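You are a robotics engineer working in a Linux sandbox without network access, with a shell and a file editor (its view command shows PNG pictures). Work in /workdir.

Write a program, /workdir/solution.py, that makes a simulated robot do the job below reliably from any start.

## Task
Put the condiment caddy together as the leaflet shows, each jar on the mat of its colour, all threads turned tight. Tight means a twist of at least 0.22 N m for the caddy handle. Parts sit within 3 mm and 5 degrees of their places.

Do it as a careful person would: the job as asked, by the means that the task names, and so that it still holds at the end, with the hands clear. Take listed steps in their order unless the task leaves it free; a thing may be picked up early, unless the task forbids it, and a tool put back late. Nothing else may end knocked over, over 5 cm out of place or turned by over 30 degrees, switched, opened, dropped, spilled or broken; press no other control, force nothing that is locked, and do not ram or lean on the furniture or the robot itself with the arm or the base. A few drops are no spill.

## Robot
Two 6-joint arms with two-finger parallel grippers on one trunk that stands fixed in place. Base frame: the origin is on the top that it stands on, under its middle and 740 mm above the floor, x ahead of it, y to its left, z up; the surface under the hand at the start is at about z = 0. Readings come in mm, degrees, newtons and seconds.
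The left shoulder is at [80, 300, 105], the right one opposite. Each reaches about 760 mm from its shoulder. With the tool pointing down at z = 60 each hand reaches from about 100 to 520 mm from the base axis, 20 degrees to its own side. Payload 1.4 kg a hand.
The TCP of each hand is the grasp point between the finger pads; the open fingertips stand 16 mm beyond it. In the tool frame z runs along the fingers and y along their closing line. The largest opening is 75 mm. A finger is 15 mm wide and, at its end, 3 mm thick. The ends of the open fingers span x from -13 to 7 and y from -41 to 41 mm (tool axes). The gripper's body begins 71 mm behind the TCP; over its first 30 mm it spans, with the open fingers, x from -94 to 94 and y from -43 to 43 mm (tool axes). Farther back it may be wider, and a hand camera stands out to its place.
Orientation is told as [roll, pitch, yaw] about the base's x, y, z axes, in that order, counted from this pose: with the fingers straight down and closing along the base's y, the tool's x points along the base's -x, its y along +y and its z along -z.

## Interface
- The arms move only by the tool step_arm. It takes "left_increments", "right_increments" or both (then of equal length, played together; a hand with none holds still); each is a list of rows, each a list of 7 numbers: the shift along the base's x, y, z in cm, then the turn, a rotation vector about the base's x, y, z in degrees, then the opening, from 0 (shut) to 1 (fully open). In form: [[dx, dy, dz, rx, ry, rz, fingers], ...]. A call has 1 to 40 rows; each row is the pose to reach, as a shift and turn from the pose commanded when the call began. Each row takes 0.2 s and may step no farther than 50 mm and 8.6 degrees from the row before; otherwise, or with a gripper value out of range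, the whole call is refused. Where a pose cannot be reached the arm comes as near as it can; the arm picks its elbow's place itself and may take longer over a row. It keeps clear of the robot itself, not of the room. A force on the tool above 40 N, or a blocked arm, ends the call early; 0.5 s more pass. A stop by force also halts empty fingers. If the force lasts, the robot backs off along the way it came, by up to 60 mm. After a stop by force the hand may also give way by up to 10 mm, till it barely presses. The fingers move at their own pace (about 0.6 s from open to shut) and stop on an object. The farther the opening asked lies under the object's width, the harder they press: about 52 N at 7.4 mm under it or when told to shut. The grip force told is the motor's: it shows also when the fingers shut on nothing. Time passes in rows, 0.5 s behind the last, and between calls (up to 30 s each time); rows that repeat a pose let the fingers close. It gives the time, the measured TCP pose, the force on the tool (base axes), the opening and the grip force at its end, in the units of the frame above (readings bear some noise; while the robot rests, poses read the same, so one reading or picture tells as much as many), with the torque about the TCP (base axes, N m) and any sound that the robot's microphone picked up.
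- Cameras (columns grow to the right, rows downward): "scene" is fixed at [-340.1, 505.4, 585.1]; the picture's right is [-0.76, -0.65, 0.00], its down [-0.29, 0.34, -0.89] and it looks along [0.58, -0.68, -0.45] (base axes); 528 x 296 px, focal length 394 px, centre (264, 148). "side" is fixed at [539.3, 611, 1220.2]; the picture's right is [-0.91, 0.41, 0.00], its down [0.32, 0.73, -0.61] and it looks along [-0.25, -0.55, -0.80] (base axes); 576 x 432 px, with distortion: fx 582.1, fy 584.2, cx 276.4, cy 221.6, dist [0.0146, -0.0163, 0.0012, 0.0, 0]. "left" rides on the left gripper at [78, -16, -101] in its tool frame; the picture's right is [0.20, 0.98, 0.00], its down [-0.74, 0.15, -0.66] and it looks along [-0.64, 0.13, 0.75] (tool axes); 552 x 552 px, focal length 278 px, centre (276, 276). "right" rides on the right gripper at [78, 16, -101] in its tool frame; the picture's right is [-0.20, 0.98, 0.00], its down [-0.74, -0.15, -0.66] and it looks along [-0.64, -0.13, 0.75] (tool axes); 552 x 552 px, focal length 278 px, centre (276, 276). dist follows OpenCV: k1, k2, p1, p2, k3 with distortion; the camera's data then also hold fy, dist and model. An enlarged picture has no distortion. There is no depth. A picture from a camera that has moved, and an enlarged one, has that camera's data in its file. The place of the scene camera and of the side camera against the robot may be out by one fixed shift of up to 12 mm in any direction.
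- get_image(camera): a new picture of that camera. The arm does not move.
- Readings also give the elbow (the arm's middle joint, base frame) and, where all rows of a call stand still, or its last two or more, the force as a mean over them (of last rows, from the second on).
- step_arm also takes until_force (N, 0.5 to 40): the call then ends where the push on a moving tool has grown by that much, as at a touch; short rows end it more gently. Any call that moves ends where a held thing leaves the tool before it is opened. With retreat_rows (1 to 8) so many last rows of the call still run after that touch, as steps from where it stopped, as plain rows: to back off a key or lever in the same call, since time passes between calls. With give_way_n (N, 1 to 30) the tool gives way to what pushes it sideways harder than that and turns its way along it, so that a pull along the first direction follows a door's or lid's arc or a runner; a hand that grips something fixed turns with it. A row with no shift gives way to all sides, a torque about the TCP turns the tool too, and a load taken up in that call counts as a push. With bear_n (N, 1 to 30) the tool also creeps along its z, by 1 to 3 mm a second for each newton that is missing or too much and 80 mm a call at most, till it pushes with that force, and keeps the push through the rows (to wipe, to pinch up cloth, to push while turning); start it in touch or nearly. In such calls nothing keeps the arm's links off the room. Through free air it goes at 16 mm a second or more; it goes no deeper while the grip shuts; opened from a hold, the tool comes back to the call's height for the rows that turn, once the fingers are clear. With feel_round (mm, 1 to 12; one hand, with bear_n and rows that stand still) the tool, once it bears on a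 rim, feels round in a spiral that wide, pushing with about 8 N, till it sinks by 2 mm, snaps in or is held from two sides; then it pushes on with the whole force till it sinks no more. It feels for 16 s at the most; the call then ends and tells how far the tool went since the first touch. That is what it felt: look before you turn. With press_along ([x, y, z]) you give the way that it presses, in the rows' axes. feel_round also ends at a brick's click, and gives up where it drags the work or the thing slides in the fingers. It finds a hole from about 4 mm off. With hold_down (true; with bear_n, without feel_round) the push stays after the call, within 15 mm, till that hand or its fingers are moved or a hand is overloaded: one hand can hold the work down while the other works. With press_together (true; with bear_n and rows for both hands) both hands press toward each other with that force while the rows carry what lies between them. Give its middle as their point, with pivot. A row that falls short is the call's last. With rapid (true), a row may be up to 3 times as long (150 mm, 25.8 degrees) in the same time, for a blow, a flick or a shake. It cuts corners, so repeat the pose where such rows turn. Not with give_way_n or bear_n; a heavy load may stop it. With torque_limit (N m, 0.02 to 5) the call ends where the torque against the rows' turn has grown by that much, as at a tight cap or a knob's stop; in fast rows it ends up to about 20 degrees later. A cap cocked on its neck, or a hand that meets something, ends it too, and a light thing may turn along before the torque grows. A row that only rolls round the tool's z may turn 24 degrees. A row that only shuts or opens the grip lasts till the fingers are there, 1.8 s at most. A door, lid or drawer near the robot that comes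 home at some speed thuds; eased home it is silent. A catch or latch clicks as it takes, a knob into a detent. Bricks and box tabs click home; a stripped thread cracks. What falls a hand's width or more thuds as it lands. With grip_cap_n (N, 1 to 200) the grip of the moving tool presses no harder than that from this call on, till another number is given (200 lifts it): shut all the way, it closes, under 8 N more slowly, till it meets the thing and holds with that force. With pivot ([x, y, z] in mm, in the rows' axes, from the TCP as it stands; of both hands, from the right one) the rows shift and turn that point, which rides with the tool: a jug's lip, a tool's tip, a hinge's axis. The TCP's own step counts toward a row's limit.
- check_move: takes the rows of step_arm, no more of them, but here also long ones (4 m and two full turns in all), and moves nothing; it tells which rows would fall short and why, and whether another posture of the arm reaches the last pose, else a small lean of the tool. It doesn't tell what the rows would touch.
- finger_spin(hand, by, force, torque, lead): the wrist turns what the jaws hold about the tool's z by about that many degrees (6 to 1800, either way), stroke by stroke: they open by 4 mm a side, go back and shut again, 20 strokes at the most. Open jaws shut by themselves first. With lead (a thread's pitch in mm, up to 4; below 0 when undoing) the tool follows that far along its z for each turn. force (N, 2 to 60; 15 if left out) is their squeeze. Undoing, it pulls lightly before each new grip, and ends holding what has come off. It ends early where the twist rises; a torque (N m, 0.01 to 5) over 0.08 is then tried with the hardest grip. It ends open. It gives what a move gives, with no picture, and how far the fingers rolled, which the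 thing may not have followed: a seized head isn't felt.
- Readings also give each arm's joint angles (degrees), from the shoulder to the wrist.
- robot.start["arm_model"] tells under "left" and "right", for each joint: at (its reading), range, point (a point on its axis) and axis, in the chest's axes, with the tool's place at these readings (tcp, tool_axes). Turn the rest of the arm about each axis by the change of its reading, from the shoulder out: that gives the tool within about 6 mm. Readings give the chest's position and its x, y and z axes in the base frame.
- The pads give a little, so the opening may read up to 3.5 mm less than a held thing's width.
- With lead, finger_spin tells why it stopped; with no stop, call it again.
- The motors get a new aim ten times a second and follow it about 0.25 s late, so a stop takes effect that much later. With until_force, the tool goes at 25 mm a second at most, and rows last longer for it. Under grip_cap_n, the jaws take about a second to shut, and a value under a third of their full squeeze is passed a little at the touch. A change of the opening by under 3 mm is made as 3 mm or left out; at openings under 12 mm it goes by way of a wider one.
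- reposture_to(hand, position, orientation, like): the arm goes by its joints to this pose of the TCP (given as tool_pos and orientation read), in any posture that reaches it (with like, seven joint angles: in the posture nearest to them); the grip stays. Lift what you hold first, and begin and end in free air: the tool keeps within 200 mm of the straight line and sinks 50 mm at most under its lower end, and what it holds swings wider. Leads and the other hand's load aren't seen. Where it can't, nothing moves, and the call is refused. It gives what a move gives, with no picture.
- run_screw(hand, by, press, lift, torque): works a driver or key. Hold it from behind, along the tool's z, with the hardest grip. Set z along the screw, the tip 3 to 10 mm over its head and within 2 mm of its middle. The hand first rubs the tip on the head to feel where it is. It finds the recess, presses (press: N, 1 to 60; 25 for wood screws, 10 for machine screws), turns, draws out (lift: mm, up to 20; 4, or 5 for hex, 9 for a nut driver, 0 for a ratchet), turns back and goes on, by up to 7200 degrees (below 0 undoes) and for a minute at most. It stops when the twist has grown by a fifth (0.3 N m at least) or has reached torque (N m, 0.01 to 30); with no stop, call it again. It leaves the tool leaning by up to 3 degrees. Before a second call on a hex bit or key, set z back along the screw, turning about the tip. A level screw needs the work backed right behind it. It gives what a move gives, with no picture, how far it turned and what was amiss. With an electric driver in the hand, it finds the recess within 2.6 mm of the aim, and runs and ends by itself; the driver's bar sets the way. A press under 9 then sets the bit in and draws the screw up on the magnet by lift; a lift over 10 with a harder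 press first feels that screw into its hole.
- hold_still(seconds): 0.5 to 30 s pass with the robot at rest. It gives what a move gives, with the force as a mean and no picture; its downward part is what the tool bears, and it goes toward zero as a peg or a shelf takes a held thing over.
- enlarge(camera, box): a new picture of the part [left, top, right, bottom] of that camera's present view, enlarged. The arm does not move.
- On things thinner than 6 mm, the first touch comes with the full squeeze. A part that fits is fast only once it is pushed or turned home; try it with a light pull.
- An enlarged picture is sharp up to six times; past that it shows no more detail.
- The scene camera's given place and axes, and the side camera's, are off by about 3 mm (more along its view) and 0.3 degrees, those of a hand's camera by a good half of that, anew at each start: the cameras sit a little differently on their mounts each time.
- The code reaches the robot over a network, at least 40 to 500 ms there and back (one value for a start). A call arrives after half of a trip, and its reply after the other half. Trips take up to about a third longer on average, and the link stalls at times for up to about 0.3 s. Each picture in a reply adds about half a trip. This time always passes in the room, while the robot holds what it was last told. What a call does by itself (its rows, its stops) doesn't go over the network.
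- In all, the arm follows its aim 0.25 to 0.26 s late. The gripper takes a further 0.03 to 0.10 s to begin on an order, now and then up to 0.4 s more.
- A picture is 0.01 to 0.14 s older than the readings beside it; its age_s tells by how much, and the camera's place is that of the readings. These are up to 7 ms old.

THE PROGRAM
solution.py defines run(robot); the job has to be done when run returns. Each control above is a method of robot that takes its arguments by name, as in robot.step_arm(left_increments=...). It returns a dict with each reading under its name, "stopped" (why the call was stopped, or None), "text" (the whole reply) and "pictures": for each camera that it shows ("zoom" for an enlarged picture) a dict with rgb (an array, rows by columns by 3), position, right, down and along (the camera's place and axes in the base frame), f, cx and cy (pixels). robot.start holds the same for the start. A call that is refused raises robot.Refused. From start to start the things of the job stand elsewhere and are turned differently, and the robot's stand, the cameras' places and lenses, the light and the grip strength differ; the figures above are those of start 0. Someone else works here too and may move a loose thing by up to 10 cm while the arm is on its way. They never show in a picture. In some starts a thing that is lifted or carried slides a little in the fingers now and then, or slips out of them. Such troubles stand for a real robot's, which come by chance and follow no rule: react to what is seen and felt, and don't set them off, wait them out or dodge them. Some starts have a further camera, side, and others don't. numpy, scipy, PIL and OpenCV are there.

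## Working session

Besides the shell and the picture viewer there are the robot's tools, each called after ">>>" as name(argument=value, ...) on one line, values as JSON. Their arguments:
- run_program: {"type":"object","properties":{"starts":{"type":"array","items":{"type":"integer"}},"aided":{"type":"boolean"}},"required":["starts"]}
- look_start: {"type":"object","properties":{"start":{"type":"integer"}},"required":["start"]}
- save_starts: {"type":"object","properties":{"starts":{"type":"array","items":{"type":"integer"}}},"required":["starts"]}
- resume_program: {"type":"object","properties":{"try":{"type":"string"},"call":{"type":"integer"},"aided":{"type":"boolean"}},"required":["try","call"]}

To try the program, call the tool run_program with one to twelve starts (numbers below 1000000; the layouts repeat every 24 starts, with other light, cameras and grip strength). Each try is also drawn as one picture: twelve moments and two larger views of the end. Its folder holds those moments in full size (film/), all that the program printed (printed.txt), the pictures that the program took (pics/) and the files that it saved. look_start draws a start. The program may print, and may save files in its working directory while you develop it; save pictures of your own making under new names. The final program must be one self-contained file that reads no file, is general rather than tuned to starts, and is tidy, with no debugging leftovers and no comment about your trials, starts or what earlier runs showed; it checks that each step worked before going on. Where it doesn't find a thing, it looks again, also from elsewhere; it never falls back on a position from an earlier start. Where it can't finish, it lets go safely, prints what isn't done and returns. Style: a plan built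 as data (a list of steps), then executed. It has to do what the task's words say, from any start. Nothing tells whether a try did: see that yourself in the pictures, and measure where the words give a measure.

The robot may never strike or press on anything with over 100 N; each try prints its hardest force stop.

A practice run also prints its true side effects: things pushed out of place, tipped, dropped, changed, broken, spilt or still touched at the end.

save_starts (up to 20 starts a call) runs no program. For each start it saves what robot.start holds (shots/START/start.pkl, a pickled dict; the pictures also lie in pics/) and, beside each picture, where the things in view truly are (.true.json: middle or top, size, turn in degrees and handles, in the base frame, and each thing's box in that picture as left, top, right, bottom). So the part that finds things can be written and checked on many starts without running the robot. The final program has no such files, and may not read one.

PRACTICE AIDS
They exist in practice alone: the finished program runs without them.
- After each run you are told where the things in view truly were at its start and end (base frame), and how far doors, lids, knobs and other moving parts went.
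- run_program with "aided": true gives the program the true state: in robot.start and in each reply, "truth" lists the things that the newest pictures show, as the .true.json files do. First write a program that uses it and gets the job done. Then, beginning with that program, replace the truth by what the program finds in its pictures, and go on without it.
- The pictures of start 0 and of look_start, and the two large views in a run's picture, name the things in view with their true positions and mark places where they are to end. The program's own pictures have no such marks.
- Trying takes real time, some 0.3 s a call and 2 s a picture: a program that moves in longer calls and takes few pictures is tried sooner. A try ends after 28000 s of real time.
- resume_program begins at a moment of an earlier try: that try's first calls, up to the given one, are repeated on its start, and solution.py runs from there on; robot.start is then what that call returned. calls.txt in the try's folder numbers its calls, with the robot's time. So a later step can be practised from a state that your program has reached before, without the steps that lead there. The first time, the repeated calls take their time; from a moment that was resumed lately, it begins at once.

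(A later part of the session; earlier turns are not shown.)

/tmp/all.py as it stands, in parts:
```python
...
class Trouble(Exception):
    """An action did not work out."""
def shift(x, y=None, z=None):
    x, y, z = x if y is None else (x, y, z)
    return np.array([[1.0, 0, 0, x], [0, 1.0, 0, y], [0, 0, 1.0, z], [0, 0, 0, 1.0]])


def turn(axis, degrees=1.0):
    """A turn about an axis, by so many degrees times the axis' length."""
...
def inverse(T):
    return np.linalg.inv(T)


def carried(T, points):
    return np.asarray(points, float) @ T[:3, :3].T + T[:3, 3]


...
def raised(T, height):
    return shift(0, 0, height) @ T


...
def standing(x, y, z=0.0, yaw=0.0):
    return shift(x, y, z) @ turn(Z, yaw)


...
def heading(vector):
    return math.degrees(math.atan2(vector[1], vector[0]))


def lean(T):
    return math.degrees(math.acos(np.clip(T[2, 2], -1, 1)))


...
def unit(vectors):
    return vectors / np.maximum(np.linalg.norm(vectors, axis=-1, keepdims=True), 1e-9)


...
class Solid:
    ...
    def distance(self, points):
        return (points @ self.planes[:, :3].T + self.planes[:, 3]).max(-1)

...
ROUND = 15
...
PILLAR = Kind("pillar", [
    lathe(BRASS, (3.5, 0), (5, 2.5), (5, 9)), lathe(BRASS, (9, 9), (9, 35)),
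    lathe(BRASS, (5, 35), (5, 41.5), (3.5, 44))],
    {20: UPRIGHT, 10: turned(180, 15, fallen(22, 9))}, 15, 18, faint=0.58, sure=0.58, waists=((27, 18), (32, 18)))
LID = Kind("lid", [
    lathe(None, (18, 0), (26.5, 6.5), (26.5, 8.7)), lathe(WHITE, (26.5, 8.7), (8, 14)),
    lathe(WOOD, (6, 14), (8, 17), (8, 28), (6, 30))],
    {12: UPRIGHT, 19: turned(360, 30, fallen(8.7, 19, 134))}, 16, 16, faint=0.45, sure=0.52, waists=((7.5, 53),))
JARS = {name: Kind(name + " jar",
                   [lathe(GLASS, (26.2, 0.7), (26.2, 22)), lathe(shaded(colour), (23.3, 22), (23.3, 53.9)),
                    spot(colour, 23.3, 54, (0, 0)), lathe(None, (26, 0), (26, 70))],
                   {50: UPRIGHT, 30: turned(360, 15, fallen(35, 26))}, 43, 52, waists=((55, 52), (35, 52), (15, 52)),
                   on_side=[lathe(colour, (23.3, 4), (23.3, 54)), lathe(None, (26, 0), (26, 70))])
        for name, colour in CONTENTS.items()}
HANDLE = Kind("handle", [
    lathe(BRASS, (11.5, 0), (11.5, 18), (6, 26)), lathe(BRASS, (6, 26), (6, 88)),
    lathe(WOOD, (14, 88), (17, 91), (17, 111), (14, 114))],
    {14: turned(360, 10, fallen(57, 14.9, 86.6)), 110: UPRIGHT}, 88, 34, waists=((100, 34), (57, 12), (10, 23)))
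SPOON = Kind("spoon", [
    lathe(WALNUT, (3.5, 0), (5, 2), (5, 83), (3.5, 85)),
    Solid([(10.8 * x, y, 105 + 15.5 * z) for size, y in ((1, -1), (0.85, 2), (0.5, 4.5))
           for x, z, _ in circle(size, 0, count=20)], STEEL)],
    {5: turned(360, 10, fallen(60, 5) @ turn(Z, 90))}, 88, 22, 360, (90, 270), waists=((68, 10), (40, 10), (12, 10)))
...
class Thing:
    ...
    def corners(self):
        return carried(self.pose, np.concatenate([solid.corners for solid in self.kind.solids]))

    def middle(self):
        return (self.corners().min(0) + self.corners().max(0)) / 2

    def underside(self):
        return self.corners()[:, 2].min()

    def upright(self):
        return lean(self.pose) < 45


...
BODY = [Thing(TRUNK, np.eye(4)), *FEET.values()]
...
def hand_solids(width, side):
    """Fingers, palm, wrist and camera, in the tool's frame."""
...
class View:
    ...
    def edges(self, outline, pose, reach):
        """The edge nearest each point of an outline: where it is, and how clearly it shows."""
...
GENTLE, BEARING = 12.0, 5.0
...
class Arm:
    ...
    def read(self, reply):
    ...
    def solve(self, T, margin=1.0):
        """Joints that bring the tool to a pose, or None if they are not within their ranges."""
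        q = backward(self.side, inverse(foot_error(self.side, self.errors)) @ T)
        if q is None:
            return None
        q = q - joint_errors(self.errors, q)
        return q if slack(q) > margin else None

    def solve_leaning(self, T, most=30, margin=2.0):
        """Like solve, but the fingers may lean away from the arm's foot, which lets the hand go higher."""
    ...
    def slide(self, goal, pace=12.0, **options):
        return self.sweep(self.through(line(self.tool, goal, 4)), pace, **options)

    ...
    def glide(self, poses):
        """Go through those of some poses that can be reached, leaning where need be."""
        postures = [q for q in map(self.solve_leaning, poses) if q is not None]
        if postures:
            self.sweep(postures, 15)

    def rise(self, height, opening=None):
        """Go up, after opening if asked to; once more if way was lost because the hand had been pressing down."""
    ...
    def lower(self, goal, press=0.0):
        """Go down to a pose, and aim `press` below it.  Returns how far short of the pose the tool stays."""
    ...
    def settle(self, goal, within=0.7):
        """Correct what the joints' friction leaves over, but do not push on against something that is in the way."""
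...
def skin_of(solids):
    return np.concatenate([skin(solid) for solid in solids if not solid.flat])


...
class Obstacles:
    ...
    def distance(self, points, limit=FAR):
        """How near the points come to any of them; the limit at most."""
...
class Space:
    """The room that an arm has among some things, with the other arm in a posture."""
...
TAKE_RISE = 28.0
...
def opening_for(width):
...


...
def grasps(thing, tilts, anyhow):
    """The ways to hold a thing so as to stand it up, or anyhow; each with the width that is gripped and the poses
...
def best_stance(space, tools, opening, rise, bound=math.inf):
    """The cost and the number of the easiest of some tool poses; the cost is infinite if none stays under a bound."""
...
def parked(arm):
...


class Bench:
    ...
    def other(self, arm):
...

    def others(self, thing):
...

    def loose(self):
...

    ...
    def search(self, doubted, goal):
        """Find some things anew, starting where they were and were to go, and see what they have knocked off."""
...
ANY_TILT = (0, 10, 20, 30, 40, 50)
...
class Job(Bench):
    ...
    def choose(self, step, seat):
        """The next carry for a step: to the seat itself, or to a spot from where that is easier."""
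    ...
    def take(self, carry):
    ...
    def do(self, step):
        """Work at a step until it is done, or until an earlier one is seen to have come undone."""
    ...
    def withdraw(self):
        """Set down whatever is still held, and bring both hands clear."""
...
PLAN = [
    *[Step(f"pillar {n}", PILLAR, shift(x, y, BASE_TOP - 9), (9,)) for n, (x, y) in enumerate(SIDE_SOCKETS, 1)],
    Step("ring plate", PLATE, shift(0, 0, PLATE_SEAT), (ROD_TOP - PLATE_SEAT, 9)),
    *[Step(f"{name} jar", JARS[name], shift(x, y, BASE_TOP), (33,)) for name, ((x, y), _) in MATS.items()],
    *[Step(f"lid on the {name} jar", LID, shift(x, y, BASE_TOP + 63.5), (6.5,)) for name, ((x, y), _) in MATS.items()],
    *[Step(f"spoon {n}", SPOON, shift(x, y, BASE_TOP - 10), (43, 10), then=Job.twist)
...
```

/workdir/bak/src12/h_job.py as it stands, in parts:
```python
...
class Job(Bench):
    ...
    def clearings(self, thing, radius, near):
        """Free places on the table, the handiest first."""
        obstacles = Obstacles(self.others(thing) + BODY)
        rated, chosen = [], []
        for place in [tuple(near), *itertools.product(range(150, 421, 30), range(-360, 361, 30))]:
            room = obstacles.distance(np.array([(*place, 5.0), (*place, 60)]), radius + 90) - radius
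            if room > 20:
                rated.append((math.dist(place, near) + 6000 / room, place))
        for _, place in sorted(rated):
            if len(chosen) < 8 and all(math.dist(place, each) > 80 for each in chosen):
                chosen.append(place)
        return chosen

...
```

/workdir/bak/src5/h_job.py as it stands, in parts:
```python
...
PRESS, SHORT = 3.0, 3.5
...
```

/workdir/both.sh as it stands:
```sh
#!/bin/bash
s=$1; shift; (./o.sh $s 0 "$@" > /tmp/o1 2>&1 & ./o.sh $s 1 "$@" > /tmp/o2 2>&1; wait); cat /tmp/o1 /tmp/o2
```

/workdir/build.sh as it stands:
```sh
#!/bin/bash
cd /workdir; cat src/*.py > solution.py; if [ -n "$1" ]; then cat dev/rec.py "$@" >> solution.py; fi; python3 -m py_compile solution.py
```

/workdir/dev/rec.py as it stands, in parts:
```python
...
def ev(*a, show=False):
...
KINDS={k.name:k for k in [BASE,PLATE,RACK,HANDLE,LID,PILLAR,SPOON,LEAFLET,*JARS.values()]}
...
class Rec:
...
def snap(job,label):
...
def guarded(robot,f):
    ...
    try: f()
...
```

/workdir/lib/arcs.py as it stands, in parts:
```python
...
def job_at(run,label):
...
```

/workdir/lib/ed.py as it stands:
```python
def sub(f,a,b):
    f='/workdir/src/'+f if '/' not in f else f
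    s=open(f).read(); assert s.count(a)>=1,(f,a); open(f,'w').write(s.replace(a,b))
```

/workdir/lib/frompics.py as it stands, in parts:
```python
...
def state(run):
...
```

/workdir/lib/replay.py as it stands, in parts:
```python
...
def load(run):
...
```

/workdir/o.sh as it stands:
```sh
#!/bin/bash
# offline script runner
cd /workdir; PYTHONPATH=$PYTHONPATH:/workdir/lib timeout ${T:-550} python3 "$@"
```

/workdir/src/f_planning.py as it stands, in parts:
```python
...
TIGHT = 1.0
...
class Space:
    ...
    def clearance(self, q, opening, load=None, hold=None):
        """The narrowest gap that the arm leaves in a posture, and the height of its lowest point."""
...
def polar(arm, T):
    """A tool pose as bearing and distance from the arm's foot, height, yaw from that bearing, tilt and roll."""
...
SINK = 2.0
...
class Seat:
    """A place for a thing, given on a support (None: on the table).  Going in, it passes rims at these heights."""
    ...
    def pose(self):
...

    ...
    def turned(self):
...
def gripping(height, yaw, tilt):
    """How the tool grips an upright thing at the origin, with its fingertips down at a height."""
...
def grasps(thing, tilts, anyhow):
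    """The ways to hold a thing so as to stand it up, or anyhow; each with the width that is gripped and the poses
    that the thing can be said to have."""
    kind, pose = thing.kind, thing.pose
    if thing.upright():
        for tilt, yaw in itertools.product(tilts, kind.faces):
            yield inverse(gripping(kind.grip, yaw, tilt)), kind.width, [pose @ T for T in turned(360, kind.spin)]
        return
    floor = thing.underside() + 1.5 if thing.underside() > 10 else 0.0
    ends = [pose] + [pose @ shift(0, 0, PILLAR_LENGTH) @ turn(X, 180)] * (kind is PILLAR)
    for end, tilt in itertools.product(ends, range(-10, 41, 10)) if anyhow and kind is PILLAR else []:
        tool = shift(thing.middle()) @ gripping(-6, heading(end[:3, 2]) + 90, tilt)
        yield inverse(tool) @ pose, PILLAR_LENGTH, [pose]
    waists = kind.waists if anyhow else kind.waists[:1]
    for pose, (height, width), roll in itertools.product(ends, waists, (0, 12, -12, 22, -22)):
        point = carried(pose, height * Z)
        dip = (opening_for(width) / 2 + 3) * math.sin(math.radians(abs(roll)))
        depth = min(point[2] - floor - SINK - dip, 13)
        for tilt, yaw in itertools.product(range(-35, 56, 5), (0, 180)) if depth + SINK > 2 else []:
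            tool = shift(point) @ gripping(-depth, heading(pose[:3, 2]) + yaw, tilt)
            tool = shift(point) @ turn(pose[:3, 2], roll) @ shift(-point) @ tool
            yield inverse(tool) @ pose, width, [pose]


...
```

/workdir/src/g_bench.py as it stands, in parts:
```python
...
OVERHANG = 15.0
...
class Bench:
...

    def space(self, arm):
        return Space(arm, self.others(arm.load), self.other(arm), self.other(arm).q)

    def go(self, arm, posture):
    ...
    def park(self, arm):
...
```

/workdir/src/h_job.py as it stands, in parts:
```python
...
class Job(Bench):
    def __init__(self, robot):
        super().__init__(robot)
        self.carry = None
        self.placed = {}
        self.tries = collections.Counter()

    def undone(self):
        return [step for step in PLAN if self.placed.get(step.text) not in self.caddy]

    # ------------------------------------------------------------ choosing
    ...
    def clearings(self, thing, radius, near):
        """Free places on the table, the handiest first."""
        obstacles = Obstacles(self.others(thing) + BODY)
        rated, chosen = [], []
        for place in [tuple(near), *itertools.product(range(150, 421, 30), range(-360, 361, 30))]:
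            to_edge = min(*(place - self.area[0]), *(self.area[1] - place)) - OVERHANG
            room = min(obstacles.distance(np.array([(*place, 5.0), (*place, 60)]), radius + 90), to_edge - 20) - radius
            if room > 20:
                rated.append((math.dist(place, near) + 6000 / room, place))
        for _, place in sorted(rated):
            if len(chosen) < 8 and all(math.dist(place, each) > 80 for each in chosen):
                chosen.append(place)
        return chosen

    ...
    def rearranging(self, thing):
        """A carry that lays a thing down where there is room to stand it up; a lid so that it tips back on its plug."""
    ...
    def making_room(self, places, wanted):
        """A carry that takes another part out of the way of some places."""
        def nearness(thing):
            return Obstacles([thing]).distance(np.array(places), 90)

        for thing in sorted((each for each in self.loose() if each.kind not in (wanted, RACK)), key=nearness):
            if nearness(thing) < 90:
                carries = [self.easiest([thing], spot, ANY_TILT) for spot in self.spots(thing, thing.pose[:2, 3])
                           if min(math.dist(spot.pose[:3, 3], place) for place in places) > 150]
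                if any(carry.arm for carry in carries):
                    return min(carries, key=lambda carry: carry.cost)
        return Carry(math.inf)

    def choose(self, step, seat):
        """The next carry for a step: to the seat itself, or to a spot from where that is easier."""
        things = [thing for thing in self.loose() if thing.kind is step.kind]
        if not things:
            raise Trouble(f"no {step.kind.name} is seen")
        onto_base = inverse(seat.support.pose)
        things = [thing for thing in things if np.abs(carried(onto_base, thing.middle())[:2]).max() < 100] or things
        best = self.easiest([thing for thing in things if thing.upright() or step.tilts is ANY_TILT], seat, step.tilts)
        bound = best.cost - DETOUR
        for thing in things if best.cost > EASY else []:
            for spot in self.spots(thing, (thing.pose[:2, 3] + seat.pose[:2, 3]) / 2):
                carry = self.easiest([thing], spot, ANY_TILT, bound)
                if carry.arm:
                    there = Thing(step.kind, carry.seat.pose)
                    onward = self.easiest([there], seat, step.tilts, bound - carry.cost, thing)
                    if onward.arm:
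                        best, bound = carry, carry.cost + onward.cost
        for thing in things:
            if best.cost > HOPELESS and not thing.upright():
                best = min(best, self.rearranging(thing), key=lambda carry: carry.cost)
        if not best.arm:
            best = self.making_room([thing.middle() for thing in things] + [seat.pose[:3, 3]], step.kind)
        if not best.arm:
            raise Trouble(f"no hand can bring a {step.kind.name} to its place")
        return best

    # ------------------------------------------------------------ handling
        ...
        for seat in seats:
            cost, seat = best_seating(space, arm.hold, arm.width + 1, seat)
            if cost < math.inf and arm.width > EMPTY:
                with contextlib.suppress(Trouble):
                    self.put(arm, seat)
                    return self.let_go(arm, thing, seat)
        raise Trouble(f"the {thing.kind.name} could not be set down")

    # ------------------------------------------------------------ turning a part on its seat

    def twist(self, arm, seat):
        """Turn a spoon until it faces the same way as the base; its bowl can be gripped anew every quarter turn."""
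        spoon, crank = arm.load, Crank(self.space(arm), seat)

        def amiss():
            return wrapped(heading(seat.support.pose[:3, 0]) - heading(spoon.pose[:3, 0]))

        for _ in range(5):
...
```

View /workdir/pics/m1.png

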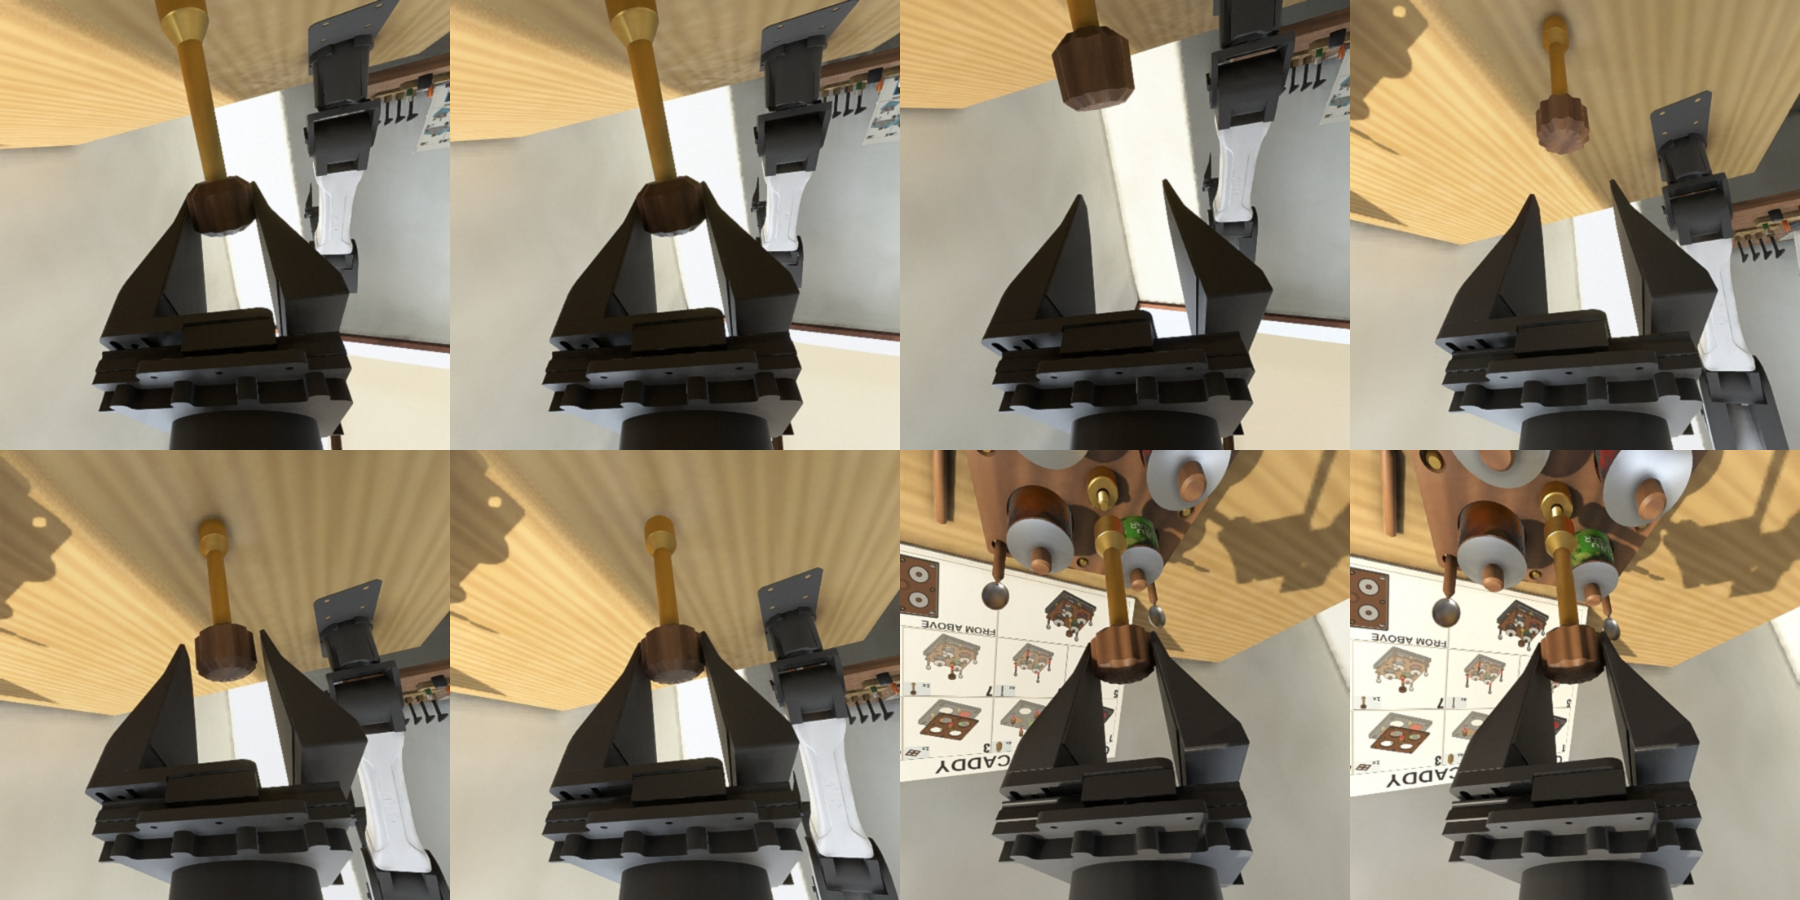

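```bash
cd /workdir && cat > /tmp/e.py <<'E'
import sys; sys.path.insert(0,'/workdir/lib')
from ed import sub
sub('f_planning.py','''    for end, tilt in itertools.product(ends, range(-10, 41, 10)) if anyhow and kind is PILLAR else []:
        tool = shift(thing.middle()) @ gripping(-6, heading(end[:3, 2]) + 90, tilt)
''','''    for end, tilt, aside in itertools.product(ends, range(-10, 41, 10), (0, -4)) if anyhow and kind is PILLAR else []:
        tool = standing(*thing.middle(), heading(end[:3, 2]) + 90) @ shift(aside * X) @ gripping(-6, 0, tilt)
''')
E
python3 /tmp/e.py; cat > lib/t148.py <<'E'
from arcs import *
from frompics import state
def seat_of(j,step): return Seat(j.caddy[0],step.seat,step.rims,ROUND if step.then else step.kind.spin,bool(step.then))
def tell(j,step):
    t=time.time()
    try:
        c=j.choose(step,seat_of(j,step)); print('  ',c.thing.kind.name,c.arm.name,'%.1f'%c.cost,c.width,polar(c.arm,c.take@inverse(c.hold)),c.seat.pose[:3,3],lean(c.seat.pose),'%.0fs'%(time.time()-t))
    except Trouble as e: print('  ',e,'%.0fs'%(time.time()-t))
if __name__=='__main__':
    j=job_at('033_start148','spoon 4'); B=j.caddy[0].pose
    for t in j.loose(): print(t.kind.name,carried(inverse(B),t.middle()),(inverse(B)@t.pose)[:3,2])
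    tell(j,PLAN[-2])
    j.things=[t for t in j.things if t.kind is not HANDLE]; tell(j,PLAN[-2])
    j=state('034_start15'); j.things=[Thing(KINDS[k],p) for k,p in pickle.load(open('/workdir/cases/wedge15.st','rb'))]
    j.caddy=[j.things[0]]+j.things[-4:-1]; B=j.caddy[0].pose; t=j.things[-1]
    print(carried(inverse(B),t.middle()),(inverse(B)@t.pose)[:3,2]); tell(j,PLAN[3])
E
./o.sh lib/t148.py; grep -n "pillar" runs/034_start15/*.txt | tail -8
```

```text
rack [298.6  11.   17. ] [-0. -0.  1.]
handle [157.4  83.1  17.5] [0.2 1.  0.1]
spoon [131.   56.9   7.5] [-0.3 -1.   0. ]
   no hand can bring a spoon to its place 148s
   spoon right 16.1 10 [  9.  341.1  22.3 -20.4  15.   22. ] [ 355.8 -404.9    9.1] 0.4281158006390623 143s
[-111.4    8.5   14.5] [-0.2 -1.  -0. ]
   pillar left 19.6 44 [-55.4 509.3  25.3 -44.   40.   -0. ] [317.9  72.8   9. ] 89.99999999999999 193s
runs/034_start15/printed.txt:7:pillar 4: no hand can bring a pillar to its place; looking again
runs/034_start15/printed.txt:8:pillar 4: no hand can bring a pillar to its place; looking again
runs/034_start15/printed.txt:9:pillar 4: no hand can bring a pillar to its place; looking again
runs/034_start15/printed.txt:10:pillar 4: no hand can bring a pillar to its place; looking again
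runs/034_start15/printed.txt:11:pillar 4: no hand can bring a pillar to its place; looking again
runs/034_start15/printed.txt:12:pillar 4: no hand can bring a pillar to its place; looking again
runs/034_start15/printed.txt:13:pillar 4: no hand can bring a pillar to its place; looking again
runs/034_start15/printed.txt:14:Giving up: pillar 4 has been tried too often.  Not done: pillar 4, ring plate, green jar, brown jar, red jar, white jar, lid on the green jar, lid on the brown jar, lid on the red jar, lid on the white jar, spoon 1, spoon 2, spoon 3, spoon 4, handle
```

```bash
cd /workdir && cat > lib/wedge.py <<'E'
from arcs import *
import random
def takeable(j,t):
    for arm in j.arms:
        space=Space(arm,j.others(t),j.other(arm),parked(j.other(arm)))
        for hold,width,poses in grasps(t,ANY_TILT,True):
            cost,n=best_stance(space,[p@inverse(hold) for p in poses],opening_for(width),TAKE_RISE)
            if cost<math.inf and Obstacles([Thing(t.kind,hold)]).distance(skin_of(hand_solids(width+6,0)),1)>0: return True
    return False
def cases(seed,n,kinds=None):
    rng=random.Random(seed); runs=['032_start131','032_start129','033_start146','033_start152','030_start73','030_start80','032_start124','031_start99']
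    for label,kind in kinds or [('pillar 3',PILLAR),('red jar',JARS['red']),('lid on the red jar',LID),('spoon 3',SPOON),('handle',HANDLE)]:
        for i in range(n):
            try: j=job_at(rng.choice(runs),label)
            except IndexError: continue
            t=[x for x in j.loose() if x.kind is kind][0]; B=j.caddy[0].pose
            for a in j.arms: a.q=parked(a)
            rest=[r for rs in kind.rests.values() for r in rs if lean(r)>45][0]
            while True:
                gap=rng.choice([0,0,5,15,30]); yaw=rng.choice([90,270,rng.uniform(0,360),rng.gauss(90,15),rng.gauss(270,15)])
                x=Thing(kind,turn(Z,yaw)@rest); P=B@turn(Z,rng.choice([0,90,180,270]))@shift(100+gap-x.corners()[:,0].min(),rng.uniform(-90,90),0)@x.pose
                t.pose=P
                if Obstacles(j.others(t)+BODY).distance(carried(P,skin_of(tuple(kind.solids))))>-0.5: break
            yield j,t,gap,yaw
if __name__=='__main__':
    R=collections.defaultdict(list)
    for j,t,gap,yaw in cases(int(sys.argv[1]),int(sys.argv[2])):
        R[t.kind.name,gap].append(takeable(j,t))
    for k in sorted(R): print(k,sum(R[k]),'/',len(R[k]),end='; ')
    print()
E
time ./both.sh lib/wedge.py 25
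```

```text
('handle', 0) 5 / 6; ('handle', 5) 4 / 4; ('handle', 15) 2 / 2; ('handle', 30) 3 / 3; ('lid', 0) 3 / 11; ('lid', 5) 2 / 2; ('lid', 15) 4 / 4; ('lid', 30) 3 / 3; ('pillar', 0) 8 / 13; ('pillar', 5) 1 / 2; ('pillar', 15) 5 / 5; ('pillar', 30) 4 / 5; ('red jar', 0) 4 / 12; ('red jar', 5) 5 / 5; ('red jar', 15) 3 / 3; ('spoon', 0) 5 / 8; ('spoon', 5) 6 / 12; ('spoon', 15) 4 / 4; ('spoon', 30) 1 / 1; 
('handle', 0) 3 / 4; ('handle', 5) 3 / 3; ('handle', 15) 3 / 3; ('handle', 30) 5 / 5; ('lid', 0) 0 / 6; ('lid', 5) 5 / 6; ('lid', 15) 5 / 5; ('lid', 30) 3 / 4; ('pillar', 0) 5 / 9; ('pillar', 5) 3 / 4; ('pillar', 15) 3 / 5; ('pillar', 30) 7 / 7; ('red jar', 0) 6 / 9; ('red jar', 5) 2 / 3; ('red jar', 15) 2 / 2; ('red jar', 30) 6 / 6; ('spoon', 0) 3 / 5; ('spoon', 5) 3 / 6; ('spoon', 15) 6 / 6; ('spoon', 30) 8 / 8; 
real	4m27.965s
user	7m31.692s
sys	0m1.019s
```

```bash
cd /workdir && cat >> src/f_planning.py <<'E'


# ---------------------------------------------------------------- freeing a thing that no hand can get round

SHOVE, ROOMY = 50.0, 60.0


def shoves(thing, others):
    """Places on the table from which fingertips can push a thing toward the open, and the ways; the best first."""
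    obstacles, points = Obstacles(others + BODY), carried(thing.pose, skin_of(tuple(thing.kind.solids)))
    room, rated = obstacles.distance(points, ROOMY), []
    for frame in turned(360, 15):
        rooms = [obstacles.distance(points + share * SHOVE * frame[:3, 0], ROOMY) for share in (0.2, 0.5, 1)]
        if min(rooms) < min(room, 0) - 0.5 or rooms[-1] < room + 12:
            continue
        along, across, _ = carried(inverse(frame), points[points[:, 2] < 30]).T
        for track in np.arange(across.min() + 4, across.max() - 3, 3):
            start = carried(frame, (along[np.abs(across - track) < 8].min() - 12, track, 2.5))
            gap = obstacles.distance(np.array([start, start + 15 * Z]), 15)
            if gap > 4:
                rated.append((rooms[-1] + 3 * gap - 0.3 * abs(track - across.mean()), start, SHOVE * frame[:3, 0]))
    return [(start, way) for _, start, way in sorted(rated, key=lambda entry: -entry[0])]


def shoving_stance(space, beside, start, way):
    """The easiest pose for shut fingertips at a place, from which they can go a way; None if there is none.

    `space` has the thing that they are to push in it, `beside` has not.
    """
    def passable(tool):
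        postures = [space.arm.solve(shift(share * way) @ tool) for share in (0.3, 0.6, 1)]
        return all(q is not None and beside.clearance(q, 0)[0] > TIGHT for q in postures)

    tools = [standing(*start, yaw) @ turn(X, roll) @ gripping(0, 0, tilt)
             for yaw, roll, tilt in itertools.product(range(0, 360, 30), (0, -20, 20), (-20, 0, 20, 40))]
    tools = list(filter(passable, tools))
    cost, number = best_stance(space, tools, 0, TAKE_RISE)
    return tools[number] if cost < math.inf else None
E
cat > /tmp/e.py <<'E'
import sys; sys.path.insert(0,'/workdir/lib')
from ed import sub
sub('h_job.py','''        if not best.arm:
            best = self.making_room([thing.middle() for thing in things] + [seat.pose[:3, 3]], step.kind)
        if not best.arm:
            raise Trouble(f"no hand can bring a {step.kind.name} to its place")
        return best
''','''        if not best.arm:
            best = self.making_room([thing.middle() for thing in things] + [seat.pose[:3, 3]], step.kind)
        return best
''')
sub('h_job.py','''                if any(carry.arm for carry in carries):
''','''                if not any(carry.arm for carry in carries) and not thing.upright():
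                    carries = [self.rearranging(thing)]
                if any(carry.arm for carry in carries):
''')
sub('h_job.py','''        self.carry = None
        self.carry = carry = self.choose(step, seat)
        arm,''','''        self.carry = None
        carry = self.choose(step, seat)
        if not carry.arm:
            self.free_one(step.kind)
            raise Trouble(f"no hand could bring a {step.kind.name} to its place")
        self.carry = carry
        arm,''')
sub('h_job.py','''    # ------------------------------------------------------------ turning a part on its seat
''','''    def shove(self, arm, tool, way):
        self.park(self.other(arm))
        arm.opening = 0
        self.go(arm, arm.solve_leaning(raised(tool, TAKE_RISE + 30)))
        arm.glide([raised(tool, TAKE_RISE + 15), raised(tool, TAKE_RISE)])
        arm.settle(raised(tool, TAKE_RISE), 1.0)
        if arm.lower(tool, SINK) < SHORT + 1:
            arm.slide(shift(way) @ tool, 5, until_force=GENTLE)
            arm.glide([shift(5 * Z - 0.1 * way) @ arm.tool])
        arm.rise(60)

    def free_one(self, kind):
        """Push a thing of a kind that lies hemmed in on the table toward the open, with shut fingertips."""
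        for thing in (each for each in self.loose() if each.kind is kind and each.underside() < 7):
            spaces = [[Space(arm, things, self.other(arm), parked(self.other(arm)))
                       for things in (self.things, self.others(thing))] for arm in self.arms]
            for start, way in shoves(thing, self.others(thing))[:60:3]:
                for space, beside in spaces if self.inland(thing.middle()[:2] + way[:2]) > 40 else []:
                    tool = shoving_stance(space, beside, start, way)
                    if tool is not None:
                        return self.shove(space.arm, tool, way)

    # ------------------------------------------------------------ turning a part on its seat
''')
sub('h_job.py','''            to_edge = min(*(place - self.area[0]), *(self.area[1] - place)) - OVERHANG
            room = min(obstacles.distance(np.array([(*place, 5.0), (*place, 60)]), radius + 90), to_edge - 20) - radius
''','''            room = obstacles.distance(np.array([(*place, 5.0), (*place, 60)]), radius + 90)
            room = min(room, self.inland(place) - 20) - radius
''')
sub('g_bench.py','''    def space(self, arm):
''','''    def inland(self, place):
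        """How far a place is from the table's edges."""
        return min(*(place - self.area[0]), *(self.area[1] - place)) - OVERHANG

    def space(self, arm):
''')
E
python3 /tmp/e.py; cat > lib/wedge2.py <<'E'
from wedge import *
R=collections.defaultdict(list); ims=[]
for j,t,gap,yaw in cases(int(sys.argv[1])+10,int(sys.argv[2])):
    if gap>5 or takeable(j,t): continue
    got=[]; j.shove=lambda arm,tool,way: got.append((arm,tool,way)); j.things=[x for x in j.things if x.kind is not t.kind or x is t or x in j.caddy]
    t0=time.time(); j.free_one(t.kind); B=j.caddy[0].pose; side=round(heading(carried(inverse(B),t.middle()))/90)*90; W=inverse(B@turn(Z,side))
    print(t.kind.name,gap,'yaw %.0f'%yaw,carried(W,t.middle()),len(shoves(t,j.others(t))),'%.0fs'%(time.time()-t0),*[(a.name,carried(W@T,[0,0,16]),round(heading(W[:3,:3]@w)),polar(a,T)[[1,3,4,5]]) for a,T,w in got],flush=True)
E
T=280 ./both.sh lib/wedge2.py 12
```

```text
red jar 0 yaw 82 [130.7  23.2  25.9] 0 0s
red jar 5 yaw 84 [134.4 -74.9  26.1] 0 0s
red jar 0 yaw 90 [126.3  12.6  26.1] 26 2s ('left', array([122.7, -35.3,   1.9]), 75, array([420. , -64.8,   0. ,   0. ]))
lid 0 yaw 270 [126.5  40.5  19.6] 0 0s
lid 0 yaw 290 [126.   86.2  19.7] 1 1s
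lid 0 yaw 90 [126.5  17.4  19.7] 64 2s ('left', array([113.8,  49.3,   5.2]), -46, array([238. ,  25.1,  20. ,  20. ]))
lid 0 yaw 93 [126.5  78.8  19.6] 64 2s ('right', array([115.3, 108.4,   4.4]), -36, array([187.4, -18.4,   0. ,  20. ]))
lid 0 yaw 104 [126.3   1.7  19.7] 66 2s ('left', array([113.3,  35.8,   5.4]), -45, array([396. , -74.2,  20. ,  20. ]))
lid 0 yaw 94 [126.5  39.7  19.6] 53 2s ('left', array([113.1,  71.6,   3.9]), -36, array([361.1, -62.9,  20. ,  20. ]))
lid 0 yaw 277 [126.4 -71.7  19.7] 63 2s ('left', array([ 116.7, -101.4,    2.1]), 44, array([210. , -19.3,   0. ,  20. ]))
lid 0 yaw 270 [126.5 -25.1  19.7] 49 1s ('left', array([113. , -54.2,   4.6]), 36, array([529.1, 120.8, -20. ,   0. ]))
spoon 0 yaw 270 [111.4 -20.7   5. ] 70 23s
spoon 0 yaw 270 [111.4 -18.4   5.2] 37 15s ('left', array([109.8,  57.7,   5.1]), -76, array([399.9,  40.1,  40. ,  20. ]))
spoon 0 yaw 270 [108.7 -22.9   5. ] 82 47s ('left', array([ 106.7, -100.7,    7.7]), 67, array([554. ,  27.9,  40. , -20. ]))
spoon 5 yaw 276 [118.2 -21.6   5.1] 0 0s
pillar 0 yaw 257 [111.7   3.4   9. ] 0 0s
pillar 0 yaw 90 [109.  -70.6   9. ] 0 0s
pillar 0 yaw 261 [110.9  -9.5   9. ] 6 1s ('left', array([111.4,  25.1,   2.1]), -76, array([149.8,  77.9,   0. ,   0. ]))
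pillar 0 yaw 288 [112.6 -82.4   9. ] 15 3s ('left', array([ 109.1, -113.7,    5.4]), 75, array([522. , -88.7,  20. ,  20. ]))
red jar 0 yaw 270 [126.1 -43.7  25.9] 57 2s ('left', array([115.4, -90.6,   1.9]), 24, array([ 366.8, -115.3,    0. ,   20. ]))
lid 0 yaw 100 [126.4 -34.8  19.8] 64 2s ('left', array([112.8, -67.4,   4.9]), 45, array([ 389.5, -120.1,  -20. ,    0. ]))
lid 0 yaw 275 [126.5  82.7  19.8] 26 1s ('right', array([116.5, 113.7,   2.7]), -69, array([300.5, -70.2,   0. ,  20. ]))
lid 0 yaw 89 [126.5 -58.1  19.6] 45 3s ('right', array([120. , -90.4,   1.3]), 62, array([ 387.2, -103.6,   -0. ,  -20. ]))
lid 0 yaw 270 [126.5  -7.7  19.7] 0 0s
lid 0 yaw 90 [126.5 -46.6  19.8] 53 2s ('left', array([109.8, -15.9,   6.4]), -43, array([399.6, -42.3,  40. ,  20. ]))
lid 5 yaw 103 [131.3  -2.7  19.6] 53 2s ('right', array([114.4,  23.7,   2.3]), -24, array([223.2, -66.4,  -0. , -20. ]))
lid 0 yaw 270 [126.6  33.9  19.8] 24 2s ('right', array([115.8,  65.5,   2.5]), -39, array([258.8, -68.3,   0. ,   0. ]))
lid 0 yaw 260 [126.3   4.5  19.7] 51 2s ('left', array([113.4, -23.7,   2.9]), 44, array([203.4,  19.4, -20. ,   0. ]))
spoon 0 yaw 270 [111.4  18.3   4.8] 84 37s
spoon 0 yaw 270 [109.4  40.5   5.1] 75 41s ('left', array([104. , 112.8,   5.8]), -73, array([333.5, -55.4,  20. ,  20. ]))
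handle 0 yaw 122 [141.2   1.4  17.2] 0 0s
```

```bash
cd /workdir && python3 - <<'E'
s=open('src/f_planning.py').read()
i=s.index('SHOVE, ROOMY')
s=s[:i]+'''STRETCHES = (10, 25, 50, 75, 100, 125, 150)
ROOMY = 60.0


def shoves(thing, others, yaw):
    """Places on the table from which fingertips can push a thing toward the open, and the ways; the best first."""
    obstacles, points = Obstacles(others + BODY), carried(thing.pose, skin_of(tuple(thing.kind.solids)))
    before, rated = obstacles.distance(points, ROOMY), []
    for frame in turned(360, 15, turn(Z, yaw)):
        rooms = (obstacles.distance(points + length * frame[:3, 0], ROOMY) for length in STRETCHES)
        rooms = itertools.takewhile(lambda room: room > min(before, 0) - 0.5, rooms)
        gains = [(room - length / 4, length) for room, length in zip(rooms, STRETCHES) if room > before + 12]
        along, across, _ = carried(inverse(frame), points[points[:, 2] < 30]).T
        for track in np.arange(across.min() + 4, across.max() - 3, 3) if gains else []:
            start = carried(frame, (along[np.abs(across - track) < 8].min() - 12, track, 2.5))
            gap, (gain, length) = obstacles.distance(np.array([start, start + 15 * Z]), 15), max(gains)
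            if gap > 4:
                rated.append((gain + 3 * gap - 0.3 * abs(track - across.mean()), start, (length + 10) * frame[:3, 0]))
    return [(start, way) for _, start, way in sorted(rated, key=lambda entry: -entry[0])]


def shoving_stance(space, beside, start, way):
    """The easiest pose for shut fingertips at a place, from which they can go a way; None if there is none.

    `space` has the thing that they are to push in it, `beside` has not.
    """
    def passable(tool):
        postures = [space.arm.solve(shift(share * way) @ tool) for share in (1, 0.75, 0.5, 0.25)]
        return all(q is not None and beside.clearance(q, 0)[0] > TIGHT for q in postures)

    tools = [standing(*start, yaw) @ turn(X, roll) @ gripping(0, 0, tilt)
             for yaw, roll, tilt in itertools.product(range(0, 360, 30), (0, -20, 20, -35, 35), (-20, 0, 20, 40))]
    tools = list(filter(passable, tools))
    cost, number = best_stance(space, tools, 0, TAKE_RISE)
    return tools[number] if cost < math.inf else None
'''
open('src/f_planning.py','w').write(s)
import sys; sys.path.insert(0,'/workdir/lib')
from ed import sub
sub('h_job.py','shoves(thing, self.others(thing))[:60:3]','shoves(thing, self.others(thing), heading(self.caddy[0].pose[:3, 0]))[:90:3]')
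sub('h_job.py','shift(5 * Z - 0.1 * way)','shift(5 * Z - 6 * unit(way))')
sub('/workdir/lib/wedge2.py','shoves(t,j.others(t))','shoves(t,j.others(t),heading(B[:3,0]))')
sub('/workdir/lib/wedge2.py','round(heading(W[:3,:3]@w)),','round(heading(W[:3,:3]@w)),round(np.linalg.norm(w)),')
E
T=400 ./both.sh lib/wedge2.py 12; grep -n "" runs/034_start15/calls.txt | sed -n '100,200p' | awk '{printf "%s %s %s | ",$1,$2,$4}'
```

```text
red jar 0 yaw 82 [130.7  23.2  25.9] 44 3s ('right', array([123.9, -25.2,   2.8]), 60, 35, array([ 441.6, -113. ,    0. ,    0. ]))
red jar 5 yaw 84 [134.4 -74.9  26.1] 0 0s
red jar 0 yaw 90 [126.3  12.6  26.1] 56 5s ('left', array([119.6, -35.7,   1.9]), 75, 60, array([417.3, -64.6,   0. ,   0. ]))
lid 0 yaw 270 [126.5  40.5  19.6] 15 10s
lid 0 yaw 290 [126.   86.2  19.7] 17 7s ('right', array([ 99.6, 111.1,   6.1]), -15, 35, array([432.8,  78.6,  40. ,   0. ]))
lid 0 yaw 90 [126.5  17.4  19.7] 96 2s ('left', array([119.6, -14.2,   3.1]), 75, 160, array([ 189. , -106.5,    0. ,    0. ]))
lid 0 yaw 93 [126.5  78.8  19.6] 81 1s ('left', array([117.2,  52. ,   8.2]), 75, 110, array([498.7,  10.7,  40. ,   0. ]))
lid 0 yaw 104 [126.3   1.7  19.7] 81 3s ('left', array([116.9, -34.5,   5.2]), 45, 110, array([445.5,   9. ,  20. , -20. ]))
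lid 0 yaw 94 [126.5  39.7  19.6] 80 3s ('left', array([111.7,  70. ,   3.9]), -30, 85, array([363., -63.,  20.,  20.]))
lid 0 yaw 277 [126.4 -71.7  19.7] 80 3s ('left', array([115.2, -99.8,   2.1]), 45, 110, array([209.1, -19.9,   0. ,  20. ]))
lid 0 yaw 270 [126.5 -25.1  19.7] 81 3s ('left', array([113. , -53.7,   4.6]), 45, 110, array([528.8, 120.9, -20. ,   0. ]))
spoon 0 yaw 270 [111.4 -20.7   5. ] 81 41s ('left', array([107.2,  47.2,   2.2]), -75, 60, array([379.6, 103.7, -20. ,  20. ]))
spoon 0 yaw 270 [111.4 -18.4   5.2] 87 40s ('left', array([106.8,  55.5,   5.1]), -60, 135, array([396.2,  39.9,  40. ,  20. ]))
spoon 0 yaw 270 [108.7 -22.9   5. ] 86 67s ('left', array([114.8,  51.9,   5. ]), -90, 85, array([469.7, 101. , -20. , -20. ]))
spoon 5 yaw 276 [118.2 -21.6   5.1] 0 0s
pillar 0 yaw 257 [111.7   3.4   9. ] 8 2s ('left', array([116.2,  37.5,   2.2]), -90, 160, array([365.2, 113.7,  -0. , -20. ]))
pillar 0 yaw 90 [109.  -70.6   9. ] 6 4s
pillar 0 yaw 261 [110.9  -9.5   9. ] 11 2s ('left', array([113.8,  23.4,   4.5]), -90, 160, array([150.4, -74.9,  20. ,   0. ]))
pillar 0 yaw 288 [112.6 -82.4   9. ] 23 14s ('left', array([ 108.7, -115.2,    5.4]), 75, 85, array([521.5, -58.4,  20. ,  20. ]))
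red jar 0 yaw 270 [126.1 -43.7  25.9] 71 2s ('left', array([115. ,   4.2,   3. ]), -30, 85, array([460.5, -20.5,   0. ,  20. ]))
lid 0 yaw 100 [126.4 -34.8  19.8] 81 2s ('left', array([112.7, -67.4,   4.9]), 45, 110, array([ 389.5, -120.1,  -20. ,    0. ]))
lid 0 yaw 275 [126.5  82.7  19.8] 28 3s ('right', array([115. , 114.2,   2.7]), -60, 135, array([305.8,  49.1,   0. ,   0. ]))
lid 0 yaw 89 [126.5 -58.1  19.6] 65 2s ('right', array([116.4, -87. ,   3.5]), 60, 60, array([383. ,  76.6,  20. ,  20. ]))
lid 0 yaw 270 [126.5  -7.7  19.7] 12 6s
lid 0 yaw 90 [126.5 -46.6  19.8] 81 3s ('left', array([115.2, -78. ,   4.2]), 45, 110, array([450.4, 101.4, -20. ,   0. ]))
lid 5 yaw 103 [131.3  -2.7  19.6] 69 4s ('right', array([115.8,  25.4,   2.3]), -30, 85, array([225.3, -66.2,  -0. , -20. ]))
lid 0 yaw 270 [126.6  33.9  19.8] 35 3s ('right', array([114.7,  65.5,   2.5]), -45, 110, array([258.4, -68.6,   0. ,   0. ]))
lid 0 yaw 260 [126.3   4.5  19.7] 78 3s ('left', array([113.1,  37.5,   2.9]), -45, 110, array([139.4,  74. , -20. ,   0. ]))
spoon 0 yaw 270 [111.4  18.3   4.8] 85 72s ('left', array([104.9, -52.9,   1.3]), 75, 110, array([310.3,   6.1,   0. , -20. ]))
spoon 0 yaw 270 [109.4  40.5   5.1] 93 72s ('left', array([105.5, -33.9,   6.4]), 60, 135, array([419.3,  47. ,  20. , -20. ]))
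handle 0 yaw 122 [141.2   1.4  17.2] 0 0s
100:100 303.5 step_arm | 101:101 303.9 get_image | 102:102 306.4 step_arm | 103:103 306.8 get_image | 104:104 309.2 step_arm | 105:105 309.6 get_image | 106:106 312.2 step_arm | 107:107 312.6 get_image | 108:108 315.1 step_arm | 109:109 315.4 get_image | 110:110 322.9 step_arm | 111:111 323.3 get_image | 112:112 325.8 step_arm | 113:113 326.1 get_image | 114:114 328.7 step_arm | 115:115 329.0 get_image | 116:116 331.6 step_arm | 117:117 332.0 get_image | 118:118 334.5 step_arm | 119:119 334.8 get_image | 120:120 363.8 step_arm | 121:121 364.1 get_image | 122:122 368.2 step_arm | 123:123 368.6 get_image | 124:124 372.4 step_arm | 125:125 372.7 get_image | 126:126 378.0 step_arm | 127:127 381.4 step_arm | 128:128 381.8 get_image | 129:129 385.5 step_arm | 130:130 385.8 get_image | 131:131 389.5 step_arm | 132:132 389.9 get_image | 133:133 398.6 step_arm | 134:134 401.8 step_arm | 135:135 402.1 get_image | 136:136 404.3 step_arm | 137:137 406.8 step_arm | 138:138 407.1 get_image | 139:139 408.8 step_arm | 140:140 410.9 step_arm | 141:141 411.3 get_image | 142:142 415.6 step_arm | 143:143 416.0 get_image | 144:144 418.5 step_arm | 145:145 418.8 get_image | 146:146 420.8 step_arm | 147:147 422.7 step_arm | 148:148 424.2 step_arm | 149:149 426.5 step_arm | 150:150 426.8 get_image | 151:151 435.8 step_arm | 152:152 436.2 get_image | 153:153 438.3 step_arm | 154:154 440.8 step_arm | 155:155 441.2 get_image | 156:156 442.9 step_arm | 157:157 445.0 step_arm | 158:158 445.4 get_image | 159:159 448.2 step_arm | 160:160 450.1 step_arm | 161:161 453.3 step_arm | 162:162 453.6 get_image | 163:163 457.9 step_arm | 164:164 458.3 get_image | 165:165 462.6 step_arm | 166:166 463.0 get_image | 167:167 465.2 step_arm | 168:168 465.6 get_image | 169:169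 501.6 step_arm | 170:170 502.0 get_image | 171:171 505.7 step_arm | 172:172 506.1 get_image | 173:173 509.8 step_arm | 174:174 510.2 get_image | 175:175 527.5 step_arm | 176:176 527.8 get_image | 177:177 529.7 step_arm | 178:178 532.2 step_arm | 179:179 532.6 get_image | 180:180 534.1 step_arm | 181:181 535.6 step_arm | 182:182 537.6 step_arm | 183:183 538.0 get_image | 184:184 538.9 step_arm | 185:185 540.8 step_arm | 186:186 543.0 step_arm | 187:187 543.4 get_image | 188:188 547.6 step_arm | 189:189 547.9 get_image | 190:190 552.1 step_arm | 191:191 552.5 get_image | 192:192 554.8 step_arm | 193:193 555.2 get_image | 194:194 562.6 step_arm | 195:195 563.0 get_image | 196:196 567.1 step_arm | 197:197 567.5 get_image | 198:198 571.7 step_arm | 199:199 572.0 get_image | 200:200 574.3 step_arm | 
```

```bash
cd /workdir && sed -i 's/^ROOMY = 60.0/ROOMY = 45.0/' src/f_planning.py && cat runs/034_start15/printed.txt | head -4; wc -l runs/034_start15/calls.txt; awk 'NR>1{d=$2-p; if(d>20) printf "%s(+%d) ",$1,d} {p=$2}' runs/034_start15/calls.txt; sed -n '200,262p' runs/034_start15/calls.txt | awk '{printf "%s %s %s | ",$1,$2,substr($4,1,3)}'; ls runs/034_start15
```

```text
pillar 2: the right arm was stopped: stopped in row 8 (right hand): the held thing left the tool; the commanded pose is now the measured one; looking again
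pillar 2: the pillar has slipped out of the hand; looking again
pillar 2: the right arm was stopped: stopped in row 1 (right hand): the held thing left the tool; the commanded pose is now the measured one; looking again
pillar 4: no hand can bring a pillar to its place; looking again
402 runs/034_start15/calls.txt
46(+36) 71(+38) 120(+29) 169(+36) 202(+35) 208(+34) 226(+33) 244(+33) 262(+33) 270(+36) 276(+35) 284(+36) 290(+35) 298(+36) 304(+35) 312(+36) 318(+35) 326(+36) 332(+35) 340(+36) 346(+36) 354(+35) 360(+35) 368(+36) 374(+35) 382(+36) 388(+35) 396(+36) 200 574.3 ste | 201 574.8 get | 202 610.4 ste | 203 610.7 get | 204 614.7 ste | 205 615.1 get | 206 619.2 ste | 207 619.5 get | 208 654.4 ste | 209 654.8 get | 210 656.8 ste | 211 659.3 ste | 212 659.6 get | 213 661.1 ste | 214 662.6 ste | 215 664.7 ste | 216 665.1 get | 217 669.6 ste | 218 669.9 get | 219 672.2 ste | 220 672.7 get | 221 674.8 ste | 222 676.7 ste | 223 678.0 ste | 224 680.3 ste | 225 680.7 get | 226 713.7 ste | 227 714.1 get | 228 716.2 ste | 229 718.7 ste | 230 719.2 get | 231 720.9 ste | 232 723.0 ste | 233 723.3 get | 234 730.3 ste | 235 730.7 get | 236 733.0 ste | 237 733.3 get | 238 735.0 ste | 239 736.4 ste | 240 737.8 ste | 241 739.3 ste | 242 741.5 ste | 243 741.9 get | 244 775.0 ste | 245 775.3 get | 246 777.5 ste | 247 780.0 ste | 248 780.3 get | 249 781.8 ste | 250 783.3 ste | 251 785.3 ste | 252 785.7 get | 253 791.1 ste | 254 791.5 get | 255 794.1 ste | 256 794.5 get | 257 796.5 ste | 258 798.5 ste | 259 800.0 ste | 260 802.0 ste | 261 802.4 get | 262 835.4 ste | calls.txt
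film
film.png
pics
printed.txt
solution.py
```

```bash
cd /workdir && cat > dev/w15.py <<'E'
def run(robot):
    start=robot.start; robot=Rec(robot,260); robot.start=pickle.load(open('/workdir/shots/0/start.pkl','rb')); job=Job(robot)
    E,_=pickle.load(open('/workdir/cases/state_034_start15.st','rb'))
    job.things=[Thing(KINDS[k],p) for k,p in pickle.load(open('/workdir/cases/wedge15.st','rb'))]
    job.caddy=[job.things[0]]+job.things[-4:-1]; job.placed={p.text:t for p,t in zip(PLAN,job.caddy[1:])}
    job.area=np.array([[-90.,-870],[740,385]]); QUIET[0]=False
    for a,e in zip(job.arms,E): a.errors=e; a.read(start); a.opening=a.width
    def again():
        job.search([t for t in job.loose() if t.kind is PILLAR],Thing(PILLAR,job.caddy[0].pose@PLAN[3].seat))
        ev('PILLAR',[carried(inverse(job.caddy[0].pose),t.middle()) for t in job.loose() if t.kind is PILLAR],show=True); snap(job,'again')
    def f():
        again(); job.free_one(PILLAR); again()
        job.tries[PLAN[3].text]=14; job.do(PLAN[3]); job.withdraw()
    guarded(robot,f)
E
./build.sh dev/w15.py
```

```text
(no output)
```

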